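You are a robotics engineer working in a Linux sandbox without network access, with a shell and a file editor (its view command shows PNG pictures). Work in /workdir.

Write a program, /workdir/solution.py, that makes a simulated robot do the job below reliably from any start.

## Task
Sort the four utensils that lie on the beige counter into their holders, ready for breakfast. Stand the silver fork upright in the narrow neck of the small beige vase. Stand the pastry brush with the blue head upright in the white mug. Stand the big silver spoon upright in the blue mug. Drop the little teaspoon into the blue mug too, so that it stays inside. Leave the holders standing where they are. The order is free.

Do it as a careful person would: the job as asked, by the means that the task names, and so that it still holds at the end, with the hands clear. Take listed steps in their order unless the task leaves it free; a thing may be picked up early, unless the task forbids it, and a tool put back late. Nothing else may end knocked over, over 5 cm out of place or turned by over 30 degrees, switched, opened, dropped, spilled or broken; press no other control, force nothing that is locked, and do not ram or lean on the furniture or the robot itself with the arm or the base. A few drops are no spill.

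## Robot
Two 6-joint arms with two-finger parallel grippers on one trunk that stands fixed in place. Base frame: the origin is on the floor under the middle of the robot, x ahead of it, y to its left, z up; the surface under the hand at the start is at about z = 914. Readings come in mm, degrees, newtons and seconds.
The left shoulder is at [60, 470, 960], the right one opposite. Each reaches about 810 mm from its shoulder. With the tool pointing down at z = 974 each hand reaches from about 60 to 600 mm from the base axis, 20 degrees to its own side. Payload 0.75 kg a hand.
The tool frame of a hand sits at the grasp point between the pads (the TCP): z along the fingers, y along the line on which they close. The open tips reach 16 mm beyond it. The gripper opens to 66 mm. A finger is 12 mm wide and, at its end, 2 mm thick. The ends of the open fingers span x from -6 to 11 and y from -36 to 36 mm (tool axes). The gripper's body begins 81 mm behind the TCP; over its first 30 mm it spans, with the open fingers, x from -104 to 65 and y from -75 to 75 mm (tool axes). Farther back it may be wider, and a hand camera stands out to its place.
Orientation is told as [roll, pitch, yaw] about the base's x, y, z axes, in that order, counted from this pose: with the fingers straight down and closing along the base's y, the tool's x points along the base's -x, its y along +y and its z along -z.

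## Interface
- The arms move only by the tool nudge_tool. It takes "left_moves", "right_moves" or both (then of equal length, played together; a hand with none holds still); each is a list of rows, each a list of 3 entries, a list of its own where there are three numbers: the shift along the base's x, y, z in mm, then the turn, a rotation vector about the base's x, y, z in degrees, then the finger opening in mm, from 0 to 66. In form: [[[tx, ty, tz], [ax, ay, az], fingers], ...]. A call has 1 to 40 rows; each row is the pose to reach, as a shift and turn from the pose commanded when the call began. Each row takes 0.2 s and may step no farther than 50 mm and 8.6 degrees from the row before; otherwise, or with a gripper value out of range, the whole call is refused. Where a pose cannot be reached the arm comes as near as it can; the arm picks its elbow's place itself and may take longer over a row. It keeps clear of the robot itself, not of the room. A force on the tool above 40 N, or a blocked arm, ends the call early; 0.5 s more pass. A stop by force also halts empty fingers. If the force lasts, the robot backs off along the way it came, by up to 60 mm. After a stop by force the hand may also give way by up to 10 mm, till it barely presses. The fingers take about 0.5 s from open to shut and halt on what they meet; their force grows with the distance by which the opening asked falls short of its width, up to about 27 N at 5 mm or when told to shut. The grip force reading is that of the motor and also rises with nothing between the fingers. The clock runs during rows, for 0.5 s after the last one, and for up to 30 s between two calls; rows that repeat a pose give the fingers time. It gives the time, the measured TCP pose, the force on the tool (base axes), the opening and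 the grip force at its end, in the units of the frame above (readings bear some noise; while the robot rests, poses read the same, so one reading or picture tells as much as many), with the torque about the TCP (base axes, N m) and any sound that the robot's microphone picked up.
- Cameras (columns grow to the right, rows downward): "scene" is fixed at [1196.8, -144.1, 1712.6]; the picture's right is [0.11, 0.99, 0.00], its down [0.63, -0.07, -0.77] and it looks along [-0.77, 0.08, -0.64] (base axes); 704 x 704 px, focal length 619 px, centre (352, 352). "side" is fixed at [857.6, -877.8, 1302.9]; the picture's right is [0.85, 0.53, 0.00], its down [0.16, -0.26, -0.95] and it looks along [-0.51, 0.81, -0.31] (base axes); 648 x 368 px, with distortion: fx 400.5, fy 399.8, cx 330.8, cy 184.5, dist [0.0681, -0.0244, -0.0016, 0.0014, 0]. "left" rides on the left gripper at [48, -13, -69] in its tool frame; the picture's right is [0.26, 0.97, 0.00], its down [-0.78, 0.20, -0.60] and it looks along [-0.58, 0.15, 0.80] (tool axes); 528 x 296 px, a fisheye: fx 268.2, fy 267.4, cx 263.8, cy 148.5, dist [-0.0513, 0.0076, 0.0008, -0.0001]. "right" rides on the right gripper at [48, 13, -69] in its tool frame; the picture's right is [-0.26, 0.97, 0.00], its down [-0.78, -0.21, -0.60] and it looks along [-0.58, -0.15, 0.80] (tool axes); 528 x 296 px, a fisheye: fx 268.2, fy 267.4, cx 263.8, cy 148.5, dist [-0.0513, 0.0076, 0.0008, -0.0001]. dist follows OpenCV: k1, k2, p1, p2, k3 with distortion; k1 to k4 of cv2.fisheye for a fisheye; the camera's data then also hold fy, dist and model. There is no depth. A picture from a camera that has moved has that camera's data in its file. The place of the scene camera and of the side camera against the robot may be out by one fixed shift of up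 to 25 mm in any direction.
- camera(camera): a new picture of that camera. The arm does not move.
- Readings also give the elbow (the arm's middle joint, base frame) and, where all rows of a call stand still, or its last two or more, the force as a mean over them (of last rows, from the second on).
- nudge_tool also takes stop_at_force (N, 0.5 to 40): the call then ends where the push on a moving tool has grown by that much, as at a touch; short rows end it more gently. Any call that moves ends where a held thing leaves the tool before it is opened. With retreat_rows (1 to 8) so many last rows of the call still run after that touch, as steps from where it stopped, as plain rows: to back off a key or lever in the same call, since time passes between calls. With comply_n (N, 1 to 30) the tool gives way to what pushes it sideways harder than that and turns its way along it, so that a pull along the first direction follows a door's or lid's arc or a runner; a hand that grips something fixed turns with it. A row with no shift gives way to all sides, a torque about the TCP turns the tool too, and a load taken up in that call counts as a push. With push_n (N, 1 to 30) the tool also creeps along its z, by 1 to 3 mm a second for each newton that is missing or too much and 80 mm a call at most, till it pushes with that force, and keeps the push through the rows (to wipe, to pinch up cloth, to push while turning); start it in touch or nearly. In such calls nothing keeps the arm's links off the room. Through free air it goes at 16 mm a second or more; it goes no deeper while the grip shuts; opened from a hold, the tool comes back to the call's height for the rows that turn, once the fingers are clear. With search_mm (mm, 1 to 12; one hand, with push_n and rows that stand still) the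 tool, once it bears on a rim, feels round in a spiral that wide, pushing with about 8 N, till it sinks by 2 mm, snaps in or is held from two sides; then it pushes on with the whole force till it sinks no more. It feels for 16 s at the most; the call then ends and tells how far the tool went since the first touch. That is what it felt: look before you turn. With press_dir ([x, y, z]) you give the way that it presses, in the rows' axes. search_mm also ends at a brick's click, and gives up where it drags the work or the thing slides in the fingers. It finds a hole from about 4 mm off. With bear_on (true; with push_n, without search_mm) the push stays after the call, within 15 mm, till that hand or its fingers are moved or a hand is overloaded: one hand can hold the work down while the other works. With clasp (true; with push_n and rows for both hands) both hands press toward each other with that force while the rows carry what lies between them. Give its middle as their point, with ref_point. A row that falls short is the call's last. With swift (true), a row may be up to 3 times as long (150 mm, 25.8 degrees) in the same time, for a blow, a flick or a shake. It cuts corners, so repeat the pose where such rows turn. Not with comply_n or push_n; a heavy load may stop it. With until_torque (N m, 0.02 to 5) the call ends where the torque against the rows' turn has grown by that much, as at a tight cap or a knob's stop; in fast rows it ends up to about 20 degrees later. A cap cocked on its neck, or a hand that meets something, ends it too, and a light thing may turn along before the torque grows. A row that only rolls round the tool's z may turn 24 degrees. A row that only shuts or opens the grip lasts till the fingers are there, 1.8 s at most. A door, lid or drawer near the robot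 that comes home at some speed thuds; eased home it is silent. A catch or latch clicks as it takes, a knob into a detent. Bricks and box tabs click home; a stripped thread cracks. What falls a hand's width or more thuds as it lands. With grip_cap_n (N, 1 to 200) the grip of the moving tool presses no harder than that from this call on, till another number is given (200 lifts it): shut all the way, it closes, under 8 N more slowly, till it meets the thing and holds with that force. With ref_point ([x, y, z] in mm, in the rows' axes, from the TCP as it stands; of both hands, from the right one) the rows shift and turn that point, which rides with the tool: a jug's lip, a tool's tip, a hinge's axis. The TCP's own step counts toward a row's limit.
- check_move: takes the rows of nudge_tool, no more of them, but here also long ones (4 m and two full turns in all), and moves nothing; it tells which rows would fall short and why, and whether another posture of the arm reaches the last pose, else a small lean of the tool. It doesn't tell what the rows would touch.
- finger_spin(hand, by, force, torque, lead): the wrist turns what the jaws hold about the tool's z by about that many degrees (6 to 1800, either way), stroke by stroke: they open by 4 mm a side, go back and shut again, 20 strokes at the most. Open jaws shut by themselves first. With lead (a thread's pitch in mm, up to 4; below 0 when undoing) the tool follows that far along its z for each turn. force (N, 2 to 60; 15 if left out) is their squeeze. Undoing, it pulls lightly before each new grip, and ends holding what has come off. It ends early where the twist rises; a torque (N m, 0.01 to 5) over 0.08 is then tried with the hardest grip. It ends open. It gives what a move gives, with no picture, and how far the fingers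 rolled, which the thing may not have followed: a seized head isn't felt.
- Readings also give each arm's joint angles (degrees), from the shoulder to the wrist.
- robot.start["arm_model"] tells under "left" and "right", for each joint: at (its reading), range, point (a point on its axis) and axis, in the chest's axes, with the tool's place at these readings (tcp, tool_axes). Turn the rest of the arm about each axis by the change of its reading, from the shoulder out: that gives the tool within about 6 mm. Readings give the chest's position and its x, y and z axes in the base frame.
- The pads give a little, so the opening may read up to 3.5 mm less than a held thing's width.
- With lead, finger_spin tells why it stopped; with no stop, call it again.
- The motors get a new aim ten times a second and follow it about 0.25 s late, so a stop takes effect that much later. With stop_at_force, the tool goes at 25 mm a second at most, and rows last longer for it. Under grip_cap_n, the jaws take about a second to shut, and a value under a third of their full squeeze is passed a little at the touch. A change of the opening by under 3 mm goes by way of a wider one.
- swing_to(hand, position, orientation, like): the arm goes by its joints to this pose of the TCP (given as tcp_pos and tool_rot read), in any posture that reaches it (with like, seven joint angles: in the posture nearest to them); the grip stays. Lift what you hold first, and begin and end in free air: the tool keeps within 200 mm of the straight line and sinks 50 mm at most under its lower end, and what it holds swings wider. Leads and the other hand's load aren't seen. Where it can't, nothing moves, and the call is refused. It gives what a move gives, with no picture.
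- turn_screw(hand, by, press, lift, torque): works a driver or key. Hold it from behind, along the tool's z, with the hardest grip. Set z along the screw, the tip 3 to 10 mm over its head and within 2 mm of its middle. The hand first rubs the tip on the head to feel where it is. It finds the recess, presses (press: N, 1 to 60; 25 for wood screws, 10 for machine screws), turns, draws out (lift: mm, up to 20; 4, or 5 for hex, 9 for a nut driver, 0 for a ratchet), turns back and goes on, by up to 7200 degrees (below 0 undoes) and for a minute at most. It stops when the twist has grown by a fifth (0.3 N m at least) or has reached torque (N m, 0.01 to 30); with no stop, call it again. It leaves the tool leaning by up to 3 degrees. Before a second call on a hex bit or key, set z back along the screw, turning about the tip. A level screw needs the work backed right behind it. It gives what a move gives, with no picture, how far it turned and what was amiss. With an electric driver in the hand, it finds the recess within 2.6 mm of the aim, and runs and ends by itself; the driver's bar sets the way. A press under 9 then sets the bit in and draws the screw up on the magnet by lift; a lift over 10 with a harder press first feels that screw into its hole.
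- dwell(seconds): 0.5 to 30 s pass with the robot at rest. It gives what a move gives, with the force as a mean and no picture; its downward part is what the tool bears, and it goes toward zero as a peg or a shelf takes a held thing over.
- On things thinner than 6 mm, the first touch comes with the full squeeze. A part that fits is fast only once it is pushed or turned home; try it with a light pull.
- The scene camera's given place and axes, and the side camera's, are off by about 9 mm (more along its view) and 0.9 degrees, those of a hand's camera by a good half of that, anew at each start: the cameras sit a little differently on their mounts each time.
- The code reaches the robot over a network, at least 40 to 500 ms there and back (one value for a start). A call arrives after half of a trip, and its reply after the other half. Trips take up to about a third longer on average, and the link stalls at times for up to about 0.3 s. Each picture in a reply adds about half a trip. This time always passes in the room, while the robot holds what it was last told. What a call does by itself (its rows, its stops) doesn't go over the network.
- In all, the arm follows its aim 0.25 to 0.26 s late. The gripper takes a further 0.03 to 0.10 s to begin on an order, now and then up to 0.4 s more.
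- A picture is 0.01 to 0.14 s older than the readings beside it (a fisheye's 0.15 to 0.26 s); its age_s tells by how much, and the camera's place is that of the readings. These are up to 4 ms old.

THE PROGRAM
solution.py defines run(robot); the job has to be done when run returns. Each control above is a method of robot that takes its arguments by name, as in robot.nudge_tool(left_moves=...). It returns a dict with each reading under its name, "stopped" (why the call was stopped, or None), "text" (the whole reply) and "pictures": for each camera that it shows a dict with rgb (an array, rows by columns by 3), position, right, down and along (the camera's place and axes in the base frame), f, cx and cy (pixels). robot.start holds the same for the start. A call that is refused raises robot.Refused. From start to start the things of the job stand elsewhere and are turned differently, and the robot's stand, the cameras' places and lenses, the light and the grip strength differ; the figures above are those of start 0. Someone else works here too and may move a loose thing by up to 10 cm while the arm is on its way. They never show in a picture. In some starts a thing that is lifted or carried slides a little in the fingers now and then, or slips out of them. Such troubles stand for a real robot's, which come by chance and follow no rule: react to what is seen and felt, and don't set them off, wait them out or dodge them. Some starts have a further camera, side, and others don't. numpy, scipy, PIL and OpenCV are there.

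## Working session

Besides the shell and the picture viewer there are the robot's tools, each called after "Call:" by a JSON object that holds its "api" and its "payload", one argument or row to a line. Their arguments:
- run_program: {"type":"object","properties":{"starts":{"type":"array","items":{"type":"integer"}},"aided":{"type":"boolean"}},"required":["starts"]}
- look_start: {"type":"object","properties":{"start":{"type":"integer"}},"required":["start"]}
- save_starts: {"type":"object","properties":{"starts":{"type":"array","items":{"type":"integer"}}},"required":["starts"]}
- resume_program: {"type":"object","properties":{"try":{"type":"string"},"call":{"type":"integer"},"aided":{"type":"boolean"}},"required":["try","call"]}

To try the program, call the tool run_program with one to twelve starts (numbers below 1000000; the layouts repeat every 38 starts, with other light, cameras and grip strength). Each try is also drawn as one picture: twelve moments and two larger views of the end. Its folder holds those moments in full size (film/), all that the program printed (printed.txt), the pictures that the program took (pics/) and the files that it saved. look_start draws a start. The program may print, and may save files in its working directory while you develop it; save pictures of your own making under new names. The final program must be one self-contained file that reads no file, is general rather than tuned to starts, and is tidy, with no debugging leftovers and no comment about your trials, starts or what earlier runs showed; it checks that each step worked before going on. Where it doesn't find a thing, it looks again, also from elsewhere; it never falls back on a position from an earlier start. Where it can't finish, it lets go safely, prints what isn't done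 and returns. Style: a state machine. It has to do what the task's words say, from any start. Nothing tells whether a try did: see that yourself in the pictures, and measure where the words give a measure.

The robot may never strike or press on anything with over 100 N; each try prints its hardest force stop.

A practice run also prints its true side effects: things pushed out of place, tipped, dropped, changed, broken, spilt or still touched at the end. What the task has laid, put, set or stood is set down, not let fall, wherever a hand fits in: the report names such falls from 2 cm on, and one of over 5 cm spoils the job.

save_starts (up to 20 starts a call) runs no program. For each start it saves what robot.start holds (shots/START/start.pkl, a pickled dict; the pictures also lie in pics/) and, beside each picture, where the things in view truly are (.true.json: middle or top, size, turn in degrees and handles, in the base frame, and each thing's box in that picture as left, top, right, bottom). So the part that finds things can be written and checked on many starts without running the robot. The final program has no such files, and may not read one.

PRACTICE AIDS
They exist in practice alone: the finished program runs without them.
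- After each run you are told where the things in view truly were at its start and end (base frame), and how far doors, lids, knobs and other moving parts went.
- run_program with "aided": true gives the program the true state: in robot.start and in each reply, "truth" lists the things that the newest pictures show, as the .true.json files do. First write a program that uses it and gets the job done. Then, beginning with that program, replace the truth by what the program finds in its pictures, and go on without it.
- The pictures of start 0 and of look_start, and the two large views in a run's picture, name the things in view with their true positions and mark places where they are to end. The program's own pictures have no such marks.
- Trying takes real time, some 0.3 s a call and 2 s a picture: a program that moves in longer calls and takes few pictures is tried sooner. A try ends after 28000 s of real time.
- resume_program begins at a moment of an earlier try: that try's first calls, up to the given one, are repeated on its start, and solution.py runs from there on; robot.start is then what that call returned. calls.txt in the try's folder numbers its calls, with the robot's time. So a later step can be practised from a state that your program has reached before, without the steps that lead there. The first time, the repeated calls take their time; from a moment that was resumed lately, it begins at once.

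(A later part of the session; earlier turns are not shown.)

```bash
cd /workdir && grep -n "^class Job" solution.py && grep -nE "open\(|pickle|imwrite|truth|TODO|debug|np\.save|np\.load|start [0-9]|trial" solution.py; grep -n "print(" solution.py; grep -nE "^\s*#" solution.py | grep -v -- "-----"
```

```text
1522:class Job:
650:                trials = values + scale * steps
651:                scores = self.scores(pose_of(trials), slack) - 0.01 * norm((trials - start) / spans) ** 2
652:                values = trials[scores.argmax()]
656:    def search(self, pose_of, trials, spans, expected, doubt=np.inf):
657:        """Refines what is expected and the most promising of many trials; those must be clearly better to win."""
661:        found, scores = [self.climb(pose_of, expected, spans)], self.scores(pose_of(trials), 2.5) - surprise(trials)
663:            start = trials[scores.argmax()]
665:            scores[abs((trials - start) / spans).max(1) < 1.6] = -np.inf
862:    trials = choices((-3, 0, 3), (0,), (0,), np.arange(-24, 25, 6), np.arange(-6, 7, 3), np.arange(-44, 45, 2)).T
863:    found = evidence.search(pose_of, trials, [3.0, 2.0, 8.0, 5.0, 3.0, 2.0], np.zeros(6), [5, 4, 20, 10, 5, 15])
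880:    trials = choices(np.arange(0, 360, 6), np.arange(2, most, 2), np.arange(0, 360, 45)).T
881:    return evidence.search(lambda trial: leaning(name, place, np.moveaxis(trial, -1, 0)),
882:                           trials, [6.0, 2.0, 25.0], stance[:3])
1542:                print(f"Interrupted in {state.__name__}: {reason}")
2070:            print(f"Not done: the {name} is not seen in the {UTENSILS[name].holder}.")
2072:            print(f"The {name} is in the {UTENSILS[name].holder}, but seems to slant.")
19:# Lengths are in mm and angles in degrees, in the robot's base frame.
503:# The robot as balls (x, y, z, radius) in the tool's axes; a finger's y counts from its pad.
1281:# Each joint sags by its load and sticks by its friction: (per metre of lever, fixed), in degrees.
1545:    # ---- moving
1593:    # ---- seeing
1708:    # ---- states
```

```bash
cd /workdir && cat runs/045_start611/calls.txt | cut -c1-170 | sed -n 100,240p; ls runs/045_start611/pics | tail -70 | tr '\n' ' '
```

```text
100 214.9 s nudge_tool
101 217.0 s nudge_tool
102 219.2 s nudge_tool
103 219.4 s camera
104 219.6 s camera
105 222.3 s nudge_tool
106 223.6 s nudge_tool
107 224.9 s nudge_tool
108 226.1 s nudge_tool
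109 227.4 s nudge_tool
110 229.1 s nudge_tool
111 230.8 s nudge_tool
112 233.4 s nudge_tool
113 233.5 s camera
114 233.8 s camera
115 234.0 s camera
116 249.2 s nudge_tool
117 256.4 s nudge_tool
118 257.9 s nudge_tool
119 258.0 s camera
120 258.2 s camera
121 262.1 s nudge_tool
122 262.3 s camera
123 262.5 s camera
124 264.7 s nudge_tool
125 266.0 s nudge_tool
126 267.2 s nudge_tool
127 268.5 s nudge_tool
128 270.4 s nudge_tool
129 272.1 s nudge_tool
130 274.1 s nudge_tool
131 276.4 s nudge_tool
132 284.9 s nudge_tool
133 285.1 s camera
134 291.8 s nudge_tool
135 292.0 s camera
136 292.2 s camera
137 295.2 s nudge_tool
138 297.1 s nudge_tool
139 297.2 s camera
140 297.4 s camera
141 299.5 s nudge_tool
142 301.6 s nudge_tool
143 303.9 s nudge_tool
144 304.0 s camera
145 304.2 s camera
146 306.9 s nudge_tool
147 308.1 s nudge_tool
148 309.4 s nudge_tool
149 310.7 s nudge_tool
150 312.3 s nudge_tool
151 314.0 s nudge_tool
152 316.4 s nudge_tool
153 316.6 s camera
154 316.8 s camera
155 317.0 s camera
156 326.8 s nudge_tool
157 335.4 s nudge_tool
158 335.5 s camera
159 335.7 s camera
160 339.7 s nudge_tool
161 339.8 s camera
162 340.0 s camera
163 342.2 s nudge_tool
164 343.5 s nudge_tool
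165 344.8 s nudge_tool
166 346.4 s nudge_tool
167 348.5 s nudge_tool
168 351.4 s nudge_tool
169 352.9 s nudge_tool
170 354.5 s nudge_tool
171 356.2 s nudge_tool
172 358.9 s nudge_tool
173 359.0 s camera
174 364.4 s nudge_tool
175 364.6 s camera
176 367.7 s nudge_tool
177 367.8 s camera
178 372.6 s nudge_tool
179 377.2 s nudge_tool
180 377.4 s camera
181 380.0 s nudge_tool
182 380.1 s camera
183 384.6 s nudge_tool
184 389.6 s camera
185 395.4 s nudge_tool
186 395.6 s camera
187 400.3 s nudge_tool
188 400.4 s camera
189 403.4 s nudge_tool
190 403.6 s camera
191 409.9 s nudge_tool
192 415.6 s nudge_tool
193 417.9 s nudge_tool
194 418.0 s camera
195 421.4 s nudge_tool
196 421.5 s camera
197 427.3 s nudge_tool
198 432.8 s nudge_tool
199 432.9 s camera
200 438.8 s nudge_tool
201 445.9 s camera
202 450.8 s nudge_tool
203 451.0 s camera
204 454.3 s nudge_tool
205 454.4 s camera
206 457.4 s nudge_tool
207 457.5 s camera
208 463.6 s nudge_tool
209 469.3 s nudge_tool
210 469.6 s camera
211 473.0 s nudge_tool
212 473.1 s camera
213 478.9 s nudge_tool
214 483.6 s nudge_tool
215 483.7 s camera
216 489.5 s nudge_tool
217 495.7 s camera
218 501.3 s nudge_tool
219 503.1 s nudge_tool
220 503.3 s camera
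221 509.0 s nudge_tool
222 514.0 s nudge_tool
223 514.2 s camera
224 517.1 s nudge_tool
225 517.2 s camera
226 523.4 s nudge_tool
227 528.9 s nudge_tool
228 531.1 s nudge_tool
229 531.3 s camera
230 537.4 s nudge_tool
231 543.5 s nudge_tool
232 543.6 s camera
233 547.5 s nudge_tool
234 547.7 s camera
235 553.5 s nudge_tool
236 561.5 s camera
237 561.7 s camera
238 561.9 s camera
174_left.json 174_left.png 175_right.json 175_right.png 179_scene.json 179_scene.png 180_left.json 180_left.png 182_scene.json 182_scene.png 183_left.json 183_left.png 195_scene.json 195_scene.png 197_left.json 197_left.png 199_left.json 199_left.png 202_right.json 202_right.png 205_right.json 205_right.png 207_scene.json 207_scene.png 209_left.json 209_left.png 211_left.json 211_left.png 213_left.json 213_left.png 218_right.json 218_right.png 220_right.json 220_right.png 223_right.json 223_right.png 226_scene.json 226_scene.png 228_left.json 228_left.png 230_left.json 230_left.png 232_left.json 232_left.png 235_right.json 235_right.png 238_right.json 238_right.png 241_right.json 241_right.png 243_scene.json 243_scene.png 246_left.json 246_left.png 249_left.json 249_left.png 251_left.json 251_left.png 256_right.json 256_right.png 259_right.json 259_right.png 261_right.json 261_right.png 264_scene.json 264_scene.png 265_left.json 265_left.png 266_right.json 266_right.png 
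```

View /workdir/runs/045_start611/film.png

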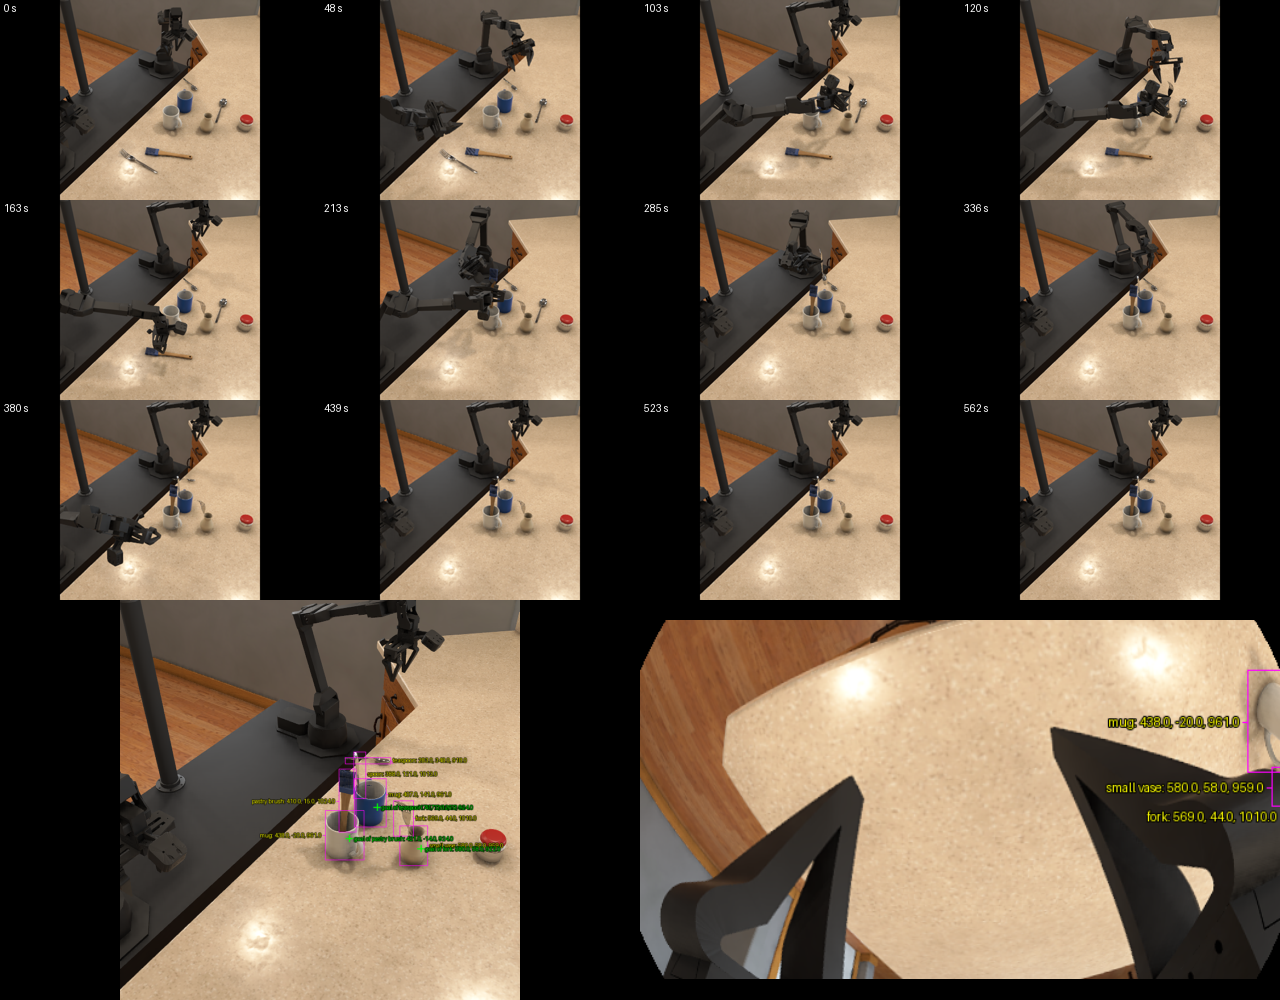

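```bash
cd /workdir && sed -n 1490,2076p solution.py
```

```text
        arm, tool = self.arms[hand], self.tool(hand)
        if self.within_reach(hand, tool.shifted(height * UP)):
            self.nudge(hand, tool.shifted(height * UP))
        else:
            self.play({hand: arm.rows([arm.q + height * shoulder_lever(hand, tool)[1]], 12.0)})

    def relax(self, hand):
        """Stop pressing on anything."""
        arm = self.arms[hand]
        arm.sense = np.zeros(6)
        self.play({hand: arm.rows([arm.q], 12.0)})

    def grip(self, hand, opening):
        arm = self.arms[hand]
        arm.opening = opening
        self.play({hand: np.tile(inverse(hand, arm.command), (2, 1))})
        if self.width(hand) > 0.8:
            arm.full_squeeze = np.inf if opening else self.squeeze(hand)


# ------------------------------------------------------------------- the job

SURVEY = np.array([[46, 30, 38, -59, 96, -147], [25, 28, 37, 45, 66, 78], [38, 11, 62, 10, 47, 131],
                   [-1, 9, 56, 41, 87, 94], [9, -14, 107, 60, 59, 117]], float)
MIRROR = np.array([-1, 1, 1, -1, 1, -1])
CLEAR_HOLDER, CLEAR_LYING, CLEAR_HELD, CLEAR_STANDING = 0.32, 0.44, 0.25, 0.3
FAMILIAR = 0.72  # a thing that is where it was expected need only be this part as clear
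MOST_LEAN = {"brush": 24.0, "spoon": 27.0}  # a mug is wide enough to let these slide to more of a slant
EASY_REACH = 620.0
MOST_VISITS, MOST_SEARCHES, MOST_RETAKES = 15, 4, 3


class Job:
    """A state machine: each state is a method that returns the next state."""

    def __init__(self, robot):
        self.body, self.table = Body(robot), Table()
        self.name = self.hand = self.held = self.option = None
        self.visits, self.searches, self.misses, self.reviewed = Counter(), Counter(), 0, False
        self.stances = {name: all_stances(name, self.table)[:, 0] for name in UTENSILS}
        self.unseen, self.tumbled, self.abandoned = set(), set(), set()

    def run(self):
        state = self.survey
        while state:
            self.visits[state.__name__, self.name] += 1
            stuck = self.visits[state.__name__, self.name] > MOST_VISITS
            if stuck and state not in (self.choose, self.inspect, self.search):
                state = self.give_up
            try:
                state = state()
            except Halted as reason:
                print(f"Interrupted in {state.__name__}: {reason}")
                state = self.recover

    # ---- moving

    def obstacles(self, hand, rises=(0.0,)):
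        """What is in this hand's way, with room for the other arm to rise or sink by these heights."""
        other = [self.body.balls(OTHER[hand]) + [0.0, 0.0, rise, 0.0] for rise in rises]
        if self.held is not None and hand != self.hand:
            other.append(placed(self.body.tool(self.hand) @ self.held, UTENSILS[self.name].balls))
        return self.table.obstacles(robot=other)

    def travel(self, hand, goal):
        on_tool, edge = hand_balls(max(self.body.width(hand), self.body.arms[hand].opening)), 0.0
        if self.held is not None and hand == self.hand:
            on_tool = np.concatenate([on_tool, placed(self.held, UTENSILS[self.name].balls)])
            edge = self.table.edge + 80
        for _ in range(3):
            way = plan_path(hand, self.body.joints(hand), goal, on_tool, self.obstacles(hand), edge)
            if way is not None:
                return self.body.glide({hand: way})
        raise Halted("no clear way")

    def go_home(self, *hands):
        for hand in hands:
            if abs(self.body.joints(hand) - HOME).max() > 8:
                self.travel(hand, HOME)

    def look_at(self, hand, targets, dislike, rises=(0.0,)):
        """Bring a free hand's camera to where it sees the targets; False if there is no such place."""
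        self.body.arms[hand].opening = WIDE
        camera = self.body.calibration.camera_on_tool(hand)
        goal = plan_look(hand, camera, targets, self.obstacles(hand, rises), dislike)
        if goal is not None:
            self.travel(hand, goal)
        return goal is not None

    def look_from_side(self, hand, targets, across):
        """Bring a free hand's camera to see the targets from a little above, and at a slant to a direction."""
        self.look_at(hand, targets, lambda outward, distance: ((distance - 250) / 150) ** 2
                     + ((abs(outward @ across) - 0.75) / 0.3) ** 2 + ((outward[:, 2] - 0.35) / 0.3) ** 2)

    def look_at_standing(self, hand, name):
        shape, pose = UTENSILS[name], self.table.standing[name]
        self.look_from_side(hand, pose.apply(shape.spine(shape.length * np.array([0.75, 1.0]))), pose.R[:, 2])

    def look_at_holders(self, hand, names):
        rims = np.array([self.table.holders[name] + HOLDERS[name].height * UP for name in names])
        self.look_at(hand, rims, lambda outward, distance: abs(distance - 330) / 150 + 3 * abs(outward[:, 2] - 0.55),
                     (-80.0, 0.0, 80.0))

    # ---- seeing

    def around(self, place, reach, step):
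        return Chart(step, (max(place[0] - reach, self.table.edge + 15), place[1] - reach), place[:2] + reach)

    def whole_counter(self, step):
        return Chart(step, (self.table.edge + 15, -750.0), (930.0, 750.0))

    def place(self, name):
        """Where the utensil's holder stands."""
        return self.table.holders[UTENSILS[name].holder]

    def remoteness(self, name):
        """How far the utensil's holder is beyond easy reach; such holders come first, while little is in the way."""
        return max(0.0, min(norm(self.place(name) - shoulder) for shoulder in SHOULDER.values()) - EASY_REACH)

    def not_standing(self):
        """The utensils that haven't been seen to stand in their holders."""
        return [name for name in UTENSILS if name not in self.table.standing or name in self.unseen]

    def slanting(self):
        """The utensils that are in their holders, but not upright."""
        return [name for name, most in MOST_LEAN.items()
                if name not in self.not_standing() and self.stances[name][1] > most]

    def note_holder(self, name, place, views):
        """Record where a holder stands; True if that is news."""
        table, before = self.table, self.table.holders.get(name)
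        table.holders[name] = place
        for utensil in table.standing:
            if UTENSILS[utensil].holder == name and before is not None:
                table.standing[utensil] = table.standing[utensil].shifted(place - before)
        moved = before is None or norm(place - before) > 12
        if moved and HOLDERS[name] is MUG:
            table.handles[name] = find_handle(views, place, table.solids())
        return moved

    def track_holders(self, views):
        """Bring the holders' places up to date; gives the names of those seen and of those that moved."""
        seen, moved = set(), set()
        for name, place in list(self.table.holders.items()):
            solids, least = self.table.solids(name), FAMILIAR * CLEAR_HOLDER
            found = fit_holder(name, views, place[:2], solids)
            if found.quality < CLEAR_HOLDER and found.seen > 0.4:
                elsewhere = find_holder(name, views, self.around(place, 170, 2.0), solids)
                if elsewhere.quality > CLEAR_HOLDER and self.table.has_room(name, elsewhere.pose.p):
                    found = elsewhere
            if found.quality > least and found.seen > 0.4:
                seen.add(name)
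                self.table.lost.discard(name)
                if self.note_holder(name, found.pose.p, views):
                    moved.add(name)
        return seen, moved

    def holders_in_place(self, views):
        """Whether the holders near the working arm are seen where they were; the other hand looks for hidden ones."""
        body, table, other, arm = self.body, self.table, OTHER[self.hand], self.body.balls(self.hand)
        table.lost = {name for name, place in table.holders.items() if self.searches[name] < MOST_SEARCHES
                      and (norm(arm[:, :2] - place[:2]) - arm[:, 3]).min() < MOST_SHIFT + 2 * HOLDERS[name].radius}
        _, moved = self.track_holders(views)
        for attempt in range(3):
            if table.lost and attempt:
                self.look_at_holders(other, sorted(table.lost))
            if table.lost:
                moved |= self.track_holders(body.look("scene", other))[1]
        return not moved and not table.lost

    def find_missing(self, views):
        table = self.table
        for name in HOLDERS:
            if name not in table.holders:
                found = find_holder(name, views, self.whole_counter(2.0), table.solids())
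                if found.quality > CLEAR_HOLDER and table.has_room(name, found.pose.p):
                    self.note_holder(name, found.pose.p, views)
        names = [name for name in self.not_standing() if name not in table.lying]
        if names:
            found = find_lying(names, views, self.whole_counter(3.0), table.solids(), table.lying, self.tumbled)
            for name in names:
                if found[name].quality > CLEAR_LYING and found[name].seen > 0.7:
                    table.lying[name] = found[name].pose

    def see_lying(self, views):
        """Measure the utensil where it was last seen; tells how clearly it is there."""
        name, lying = self.name, self.table.lying[self.name]
        roll = nearest_rest(UTENSILS[name], lying.R)
        found = fit_lying(name, views, place_of(name, lying), self.table.solids(), roll)
        if found.quality > FAMILIAR * CLEAR_LYING:
            self.table.lying[self.name] = found.pose
        return found.quality

    def see_held(self, views):
        """Measure how the utensil sits in the fingers now; False if it isn't seen."""
        name, tool, favour = self.name, self.body.tool(self.hand), {0: 0.08}
        if (self.body.width(self.hand) < 1.4 * UTENSILS[name].thickness) == (abs(self.held.R[1, 1]) > 0.7):
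            favour = {0: 0.0, -90: 0.0, 90: 0.0}
        if self.visits["grasp", name] + self.visits["retake", name] > 1:
            favour[180] = 0.0
        place, solids = self.place(name), self.table.solids(UTENSILS[name].holder)
        fits = {roll: fit_held(name, views, tool, rolled(name, self.held, roll), place, solids) for roll in favour}
        found = fits[max(fits, key=lambda roll: fits[roll].quality + favour[roll])]
        if found.quality > CLEAR_HELD:
            self.held = found.pose
        return found.quality > CLEAR_HELD

    def see_standing(self, name, views):
        """Note whether the utensil stands in its holder, unless the views don't tell."""
        solids = self.table.solids(name, UTENSILS[name].holder)
        found = fit_standing(name, views, self.place(name), solids, self.stances[name])
        if found.seen > 0.4 and found.quality > CLEAR_STANDING:
            self.table.standing[name], self.stances[name] = found.pose, found.values
            self.table.lying.pop(name, None)
            self.unseen.discard(name)
        elif found.seen > 0.4 and found.quality < FAMILIAR * CLEAR_STANDING:
            self.unseen.add(name)

    # ---- states

    def survey(self):
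        """Look at the counter from several postures, which also calibrates arms and cameras."""
        body = self.body
        views = [body.view(camera, body.robot.start["pictures"][camera]) for camera in ("scene", *HANDS)]
        self.table.edge = counter_edge(views[0])
        body.calibration.set_reference(views.pop(0))
        for right, left in zip(SURVEY, np.roll(SURVEY, 2, 0) * MIRROR):
            body.glide({"right": right[None], "left": left[None]})
            views += body.look(*HANDS)
        body.glide({hand: HOME[None] for hand in HANDS})
        views += body.look("scene")
        body.learn(views)
        self.table.edge = counter_edge(views[-1])
        self.find_missing(views)
        return self.choose

    def choose(self):
        """Look for what is missing, put right what slants, or take the next utensil that can be picked."""
        table, self.name = self.table, None
        left = [name for name in self.not_standing() if name not in self.abandoned]
        missing = {shape.holder for shape in UTENSILS.values()} - set(table.holders)
        missing |= table.lost | set(left) - set(table.lying)
        if any(self.searches[name] < MOST_SEARCHES for name in missing):
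            self.tumbled.update(name for name in missing if self.searches[name])
            self.searches.update(missing)
            return self.inspect if self.unseen else self.search
        for name in self.slanting():
            alone = [UTENSILS[other].holder for other in table.standing].count(UTENSILS[name].holder) == 1
            if alone and name not in self.abandoned and self.visits["retake", name] < MOST_RETAKES:
                self.name = name
                return self.retake
        ready = [name for name in left if name in table.lying and UTENSILS[name].holder in table.holders]
        for name in sorted(ready, key=self.remoteness, reverse=True):
            if name == "spoon" and "teaspoon" in left:
                table.hindrance[name] = hindrance(name, "teaspoon", table)
            pick = plan_pick(name, table.lying[name], table, retries=max(0, self.visits["approach", name] - 1))
            if pick.cost < NEVER:
                self.name, self.hand, self.option = name, pick.hand, pick.option
                return self.approach
        return self.report if self.reviewed else self.review

    def inspect(self):
        """Look from the side at each utensil that should stand in its holder but wasn't seen there."""
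        self.go_home(*HANDS)
        for name, hand in itertools.product(sorted(self.unseen), HANDS):
            if name in self.unseen:
                self.look_at_standing(hand, name)
                views = self.body.look("scene", hand)
                self.track_holders(views)
                self.see_standing(name, views)
                self.go_home(hand)
        return self.search if self.unseen else self.choose

    def search(self):
        """Look over the counter from new places for whatever isn't found, and farther out if that has failed."""
        self.go_home(*HANDS)
        views = self.body.look("scene")
        for hand in HANDS:
            for y in (40.0, 330.0, 600.0)[:1 + max(self.searches.values())]:
                spot = on_counter(CHANCES.normal([520.0, y * SIDE[hand]], 50.0))
                if self.look_at(hand, spot[None], lambda outward, far: abs(far - 400) / 100 - 3 * outward[:, 2]):
                    views += self.body.look(hand)
            self.go_home(hand)
        self.body.learn(views)
        self.track_holders(views)
        self.find_missing(views)
        return self.choose

    def take(self, hand, pose):
        """Note that the hand has shut on the utensil, which was at this pose; the pads centre it."""
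        held = self.body.tool(hand).inverse() @ pose
        self.hand, self.held = hand, held.shifted(between_pads(self.name, held) * [0, -1, 0])

    def pick_pose(self):
        return pick_poses(self.name, self.table.lying[self.name], self.option[:, None])[0]

    def approach(self):
        """Hover over the utensil and make sure that it and the holders are still where they were."""
        body, table, name, hand = self.body, self.table, self.name, self.hand
        self.reviewed = False
        self.go_home(OTHER[hand])
        body.arms[hand].opening = AJAR
        self.travel(hand, inverse(hand, above(hand, self.pick_pose(), 80.0)))
        views = body.look("scene", hand)
        body.learn(views)
        in_place = self.holders_in_place(views)
        before, quality = table.lying[name], self.see_lying(views)
        others = {other: pose for other, pose in table.lying.items() if other != name}
        nearby = self.around(place_of(name, before), 220, 3.0)
        found = find_lying([name], views, nearby, table.solids(), others, self.tumbled)[name]
        if found.quality > max(CLEAR_LYING, quality + 0.05):
            table.lying[name] = found.pose
        elif quality < FAMILIAR * CLEAR_LYING:
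            del table.lying[name]
            return self.choose
        cost = pick_costs(hand, name, table.lying[name], self.option[:, None], table.obstacles(name), LEEWAY)[1][0]
        if not in_place or cost >= NEVER or norm(table.lying[name].p - before.p) > 15:
            return self.choose
        return self.grasp

    def grasp(self):
        """Look once more from just above, go down astride the utensil, shut and lift."""
        body, table, name, hand = self.body, self.table, self.name, self.hand
        body.reach(hand, above(hand, self.pick_pose(), 28.0), 4.0, 2)
        views, planned = body.look("scene", hand), self.pick_pose()
        there, pose = self.see_lying(views) > FAMILIAR * CLEAR_LYING, self.pick_pose()
        if not there or norm(pose.p - planned.p) > 15 or not self.holders_in_place(views[:1]):
            body.reach(hand, above(hand, planned, 80.0), 10.0, 2)
            return self.choose
        body.arms[hand].opening = 2 * float(UTENSILS[name].half_width(self.option[0])) + 20
        body.touch_down(hand, pose, 2.2 + abs(self.option[2]) / 8)
        body.grip(hand, 0.0)
        self.tumbled.add(name)
        if not body.holds(hand):
            body.grip(hand, AJAR)
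            body.reach(hand, above(hand, pose, 80.0), 10.0, 2)
            return self.approach
        self.take(hand, table.lying.pop(name))
        table.standing.pop(name, None)
        self.unseen.discard(name)
        self.searches[name] = 0
        body.reach(hand, above(hand, pose, 30.0), 10.0, 1)
        body.reach(hand, above(hand, pose, 80.0), 10.0, 2)
        return self.route

    def route(self):
        """Decide how the utensil in the fingers gets to its holder."""
        name, hand = self.name, self.hand
        if not self.body.holds(hand):
            return self.recover
        if name in self.abandoned:
            return self.set_down
        stances = all_stances(name, self.table)
        postures = inverse(hand, stand_poses(name, self.place(name), self.held, stances)[0])
        for leeway in (0.0, LEEWAY / 2):
            cost = stand_costs(hand, name, self.table, self.held, stances, leeway)
            if cost.min() < NEVER:
                self.stances[name] = stances[:, np.argmin(cost + abs(postures - self.body.joints(hand)).sum(1) / 1500)]
                return self.carry
        if self.held.inverse().p[0] < UTENSILS[name].neck - 38:
            return self.hand_over
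        return self.set_down

    def hand_over(self):
        """Pass the utensil in the air to the other hand, which takes it by the neck."""
        body, name, giver, taker = self.body, self.name, self.hand, OTHER[self.hand]
        shape = UTENSILS[name]
        plan = plan_handover(giver, name, self.held, self.table, body.joints(giver))
        if plan is None:
            return self.set_down
        giving, grip = plan
        self.go_home(taker)
        self.travel(giver, inverse(giver, giving))
        body.arms[taker].opening = AJAR

        def taking():
            return body.tool(giver) @ self.held @ grip.inverse()

        self.travel(taker, inverse(taker, withdrawn(taking(), 70.0)))
        for distance in (70.0, 30.0):
            body.reach(taker, withdrawn(taking(), distance), 4.0, 2)
            if not self.see_held(body.look("scene", taker)) or self.held.inverse().p[0] > shape.neck - 28:
                body.reach(taker, withdrawn(taking(), 70.0), 10.0, 1)
                return self.set_down
        for _ in range(3):
            body.reach(taker, taking(), 2.5, 3)
            body.relax(taker)
            body.grip(taker, 0.0)
            if body.width(taker) < 2 * shape.half_width(shape.neck) + 2.0:
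                break
            body.grip(taker, AJAR)
            self.held = self.held.shifted(-6 * self.held.R[:, 0])
        if not body.holds(taker):
            body.grip(taker, AJAR)
            body.reach(taker, withdrawn(taking(), 70.0), 10.0, 1)
            return self.set_down
        body.relax(giver)
        self.take(taker, body.tool(giver) @ self.held)
        body.grip(giver, AJAR)
        body.reach(giver, withdrawn(body.tool(giver), 70.0), 10.0, 1)
        self.go_home(giver)
        return self.route

    def set_down(self):
        """Lay the utensil on a free spot, to pick it anew."""
        body, name, hand = self.body, self.name, self.hand
        self.go_home(OTHER[hand])
        pose, lying = plan_set_down(hand, name, self.held, self.table)
        self.travel(hand, inverse(hand, above(hand, pose, 80.0)))
        body.touch_down(hand, pose)
        body.relax(hand)
        body.grip(hand, AJAR)
        self.table.lying[name], self.held = lying, None
        body.reach(hand, above(hand, pose, 80.0), 10.0, 2)
        return self.choose

    def stand_pose(self, rise):
        """The tool's pose with the utensil's foot so far over the holder's floor."""
        return stand_poses(self.name, self.place(self.name), self.held, self.stances[self.name][:, None], rise)[0][0]

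    def carry(self):
        """Bring the utensil upright over its holder."""
        name, hand = self.name, self.hand
        self.go_home(OTHER[hand])
        goals = [inverse(hand, self.stand_pose(hover_rise(name) + extra)) for extra in (45.0, 30.0, 15.0, 0.0)]
        self.travel(hand, next((goal for goal in goals if strain(goal) < NEVER), goals[-1]))
        if self.holders_in_place(self.body.look("scene")):
            return self.watch
        return self.set_down if self.table.lost else self.route

    def watch(self):
        """Bring the other hand's camera to where it sees the utensil and the holder's mouth."""
        tool = self.body.tool(self.hand)
        foot = tool.point(self.held.p)
        self.look_from_side(OTHER[self.hand], np.array([foot - 50 * UP, foot, tool.p + 25 * UP]), tool.R[:, 1])
        return self.aim

    def sight_line_up(self):
        """Look at utensil and holder; True if both are seen."""
        views = self.body.look("scene", OTHER[self.hand])
        seen, _ = self.track_holders(views)
        return self.see_held(views) and UTENSILS[self.name].holder in seen

    def off_line(self, rise):
        """How far the tool is beside or turned from where it should be, with the stance eased if need be."""
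        changes = choices((0, -6, 6), (0, -2, 3), (0, -12, 12), (0,))
        stances = self.stances[self.name][:, None] + changes
        cost = stand_costs(self.hand, self.name, self.table, self.held, stances, LEEWAY) + 2 * (changes != 0).sum(0)
        if cost.min() >= NEVER:
            return NEVER
        self.stances[self.name] = stances[:, cost.argmin()]
        wanted, tool = self.stand_pose(rise), self.body.tool(self.hand)
        return max(norm((wanted.p - tool.p)[:2]), 1.5 * norm(turn_vector(wanted.R @ tool.R.T)))

    def aim(self):
        """Line the utensil's foot up with the holder's mouth."""
        body, top = self.body, hover_rise(self.name)
        if not body.holds(self.hand):
            return self.recover
        if not self.sight_line_up():
            self.misses += 1
            return self.watch if self.misses % 3 else self.set_down
        if self.off_line(top) > 45 or body.gap_to_other(self.hand, self.stand_pose(top)) < 20:
            return self.route
        body.reach(self.hand, self.stand_pose(top), 4.0, 3)
        return self.lower

    def lower(self):
        """Go down into the holder, and check on the way that the foot is inside."""
        body, hand, top = self.body, self.hand, hover_rise(self.name)
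        stages = ((top - 15, 3.0, True), (top - 17, 3.0, False), (top - 45, 4.0, False), (30.0, 3.0, True))
        for rise, tolerance, check in stages:
            body.reach(hand, self.stand_pose(rise), tolerance, 3)
            if check and (not self.sight_line_up() and rise > 30 or self.off_line(rise) > 16):
                body.reach(hand, body.tool(hand).shifted((top - rise) * UP), 10.0, 2)
                return self.aim
        body.touch_down(hand, self.stand_pose(0.0))
        if body.tool(hand).p[2] > self.stand_pose(0.0).p[2] + 18:
            body.relax(hand)
            return self.recover
        return self.release

    def release(self):
        """Let the utensil settle between barely parted fingers, then open them and back off."""
        body, name, hand = self.body, self.name, self.hand
        self.table.standing[name], self.held = leaning(name, self.place(name), self.stances[name]), None
        self.unseen.add(name)
        body.relax(hand)
        body.grip(hand, body.width(hand) + 6.0)
        body.grip(hand, AJAR)
        body.reach(hand, backed_off(body.tool(hand), 50.0), 10.0, 2)
        return self.verify

    def verify(self):
        """See that the utensil stands in its holder."""
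        views = self.body.look("scene", *HANDS)
        self.track_holders(views)
        self.see_standing(self.name, views)
        return self.choose

    def retake(self):
        """Take a slanting utensil by its neck and draw it out of its holder, to stand it anew."""
        body, table, name = self.body, self.table, self.name
        plan, before = plan_retake(name, table), table.standing[name]
        if plan is None:
            return self.choose
        hand, planned, grip = plan
        self.reviewed, pose = False, planned
        self.go_home(*HANDS)
        body.arms[hand].opening = AJAR
        self.travel(hand, inverse(hand, withdrawn(pose, 70.0)))
        self.look_at_standing(OTHER[hand], name)
        for distance, cameras in ((35.0, HANDS), (0.0, [hand])):
            views = body.look("scene", *cameras)
            self.track_holders(views)
            self.see_standing(name, views)
            self.go_home(OTHER[hand])
            pose = following(planned, before, table.standing[name])
            if name not in self.slanting() or pose.distance(planned) > 20:
                body.reach(hand, withdrawn(planned, 70.0), 10.0, 1)
                return self.choose
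            body.reach(hand, withdrawn(pose, distance), 2.5, 3)
        body.relax(hand)
        body.grip(hand, 0.0)
        if not body.holds(hand):
            body.grip(hand, AJAR)
            body.reach(hand, withdrawn(pose, 70.0), 10.0, 1)
            return self.verify
        self.hand, self.held = hand, grip
        for pose in drawn_out(body.tool(hand), table.standing.pop(name)):
            body.reach(hand, pose, 10.0, 2)
        return self.route

    def foot_over_holder(self):
        """How high the held utensil's foot is over its holder's rim; infinite if it is beside the holder."""
        holder = HOLDERS[UTENSILS[self.name].holder]
        foot = self.body.tool(self.hand).point(self.held.p) - self.place(self.name)
        return foot[2] - holder.height if norm(foot[:2]) < holder.radius else np.inf

    def recover(self):
        """After a stop or a slip: get clear, and go on with the utensil if it is still in the fingers."""
        body = self.body
        if self.held is not None:
            body.grip(self.hand, 0.0)
            height = self.foot_over_holder()
            if not body.holds(self.hand):
                if height < 80:
                    return self.release
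                self.held = None
            elif height < 15:
                body.lift(self.hand, 25 - height)
        for hand in HANDS:
            if self.held is None or hand != self.hand:
                body.grip(hand, AJAR)
            if headroom(placed(body.tool(hand), hand_balls(AJAR))) < 60:
                body.lift(hand, 60.0)
        if self.held is not None:
            return self.route
        return self.choose if self.table.holders else self.survey

    def give_up(self):
        """Leave what has failed too often; a utensil in the fingers is laid on the counter."""
        if self.name is None or self.name in self.abandoned:
            return self.report
        self.abandoned.add(self.name)
        self.visits.clear()
        return self.choose if self.held is None else self.set_down

    def review(self):
        """With both hands clear, see that everything still stands in its holder."""
        self.go_home(*HANDS)
        views = self.body.look("scene", *HANDS)
        self.track_holders(views)
        for name in self.table.standing:
            self.see_standing(name, views)
        self.reviewed = True
        return self.choose

    def report(self):
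        for name in self.not_standing():
            print(f"Not done: the {name} is not seen in the {UTENSILS[name].holder}.")
        for name in self.slanting():
            print(f"The {name} is in the {UTENSILS[name].holder}, but seems to slant.")


def run(robot):
    Job(robot).run()
```

```bash
cd /workdir && cat tmp/p2.py && python tmp/p2.py 3 045_start611:180,183,195,199,211,213,230,232,265
```

```text
import sys,glob,cv2,numpy as np
# p2.py cols run:id,id ...
cols=int(sys.argv[1]); ims=[]
for a in sys.argv[2:]:
    run,ids=a.split(':')
    for i in ids.split(','):
        f=glob.glob(f'/workdir/runs/{run}/pics/{int(i):03d}_*.png')[0]
        im=cv2.imread(f)
        if 'scene' in f:
            im=cv2.resize(im[280:502,150:546],(528,296),interpolation=cv2.INTER_CUBIC)
        cv2.putText(im,run[4:]+' '+f.split('/')[-1][:-4],(4,16),0,0.5,(0,255,255),1)
        ims.append(im)
while len(ims)%cols: ims.append(np.zeros_like(ims[0]))
cv2.imwrite('/workdir/tmp/m.png',np.vstack([np.hstack(ims[i:i+cols]) for i in range(0,len(ims),cols)]))
```

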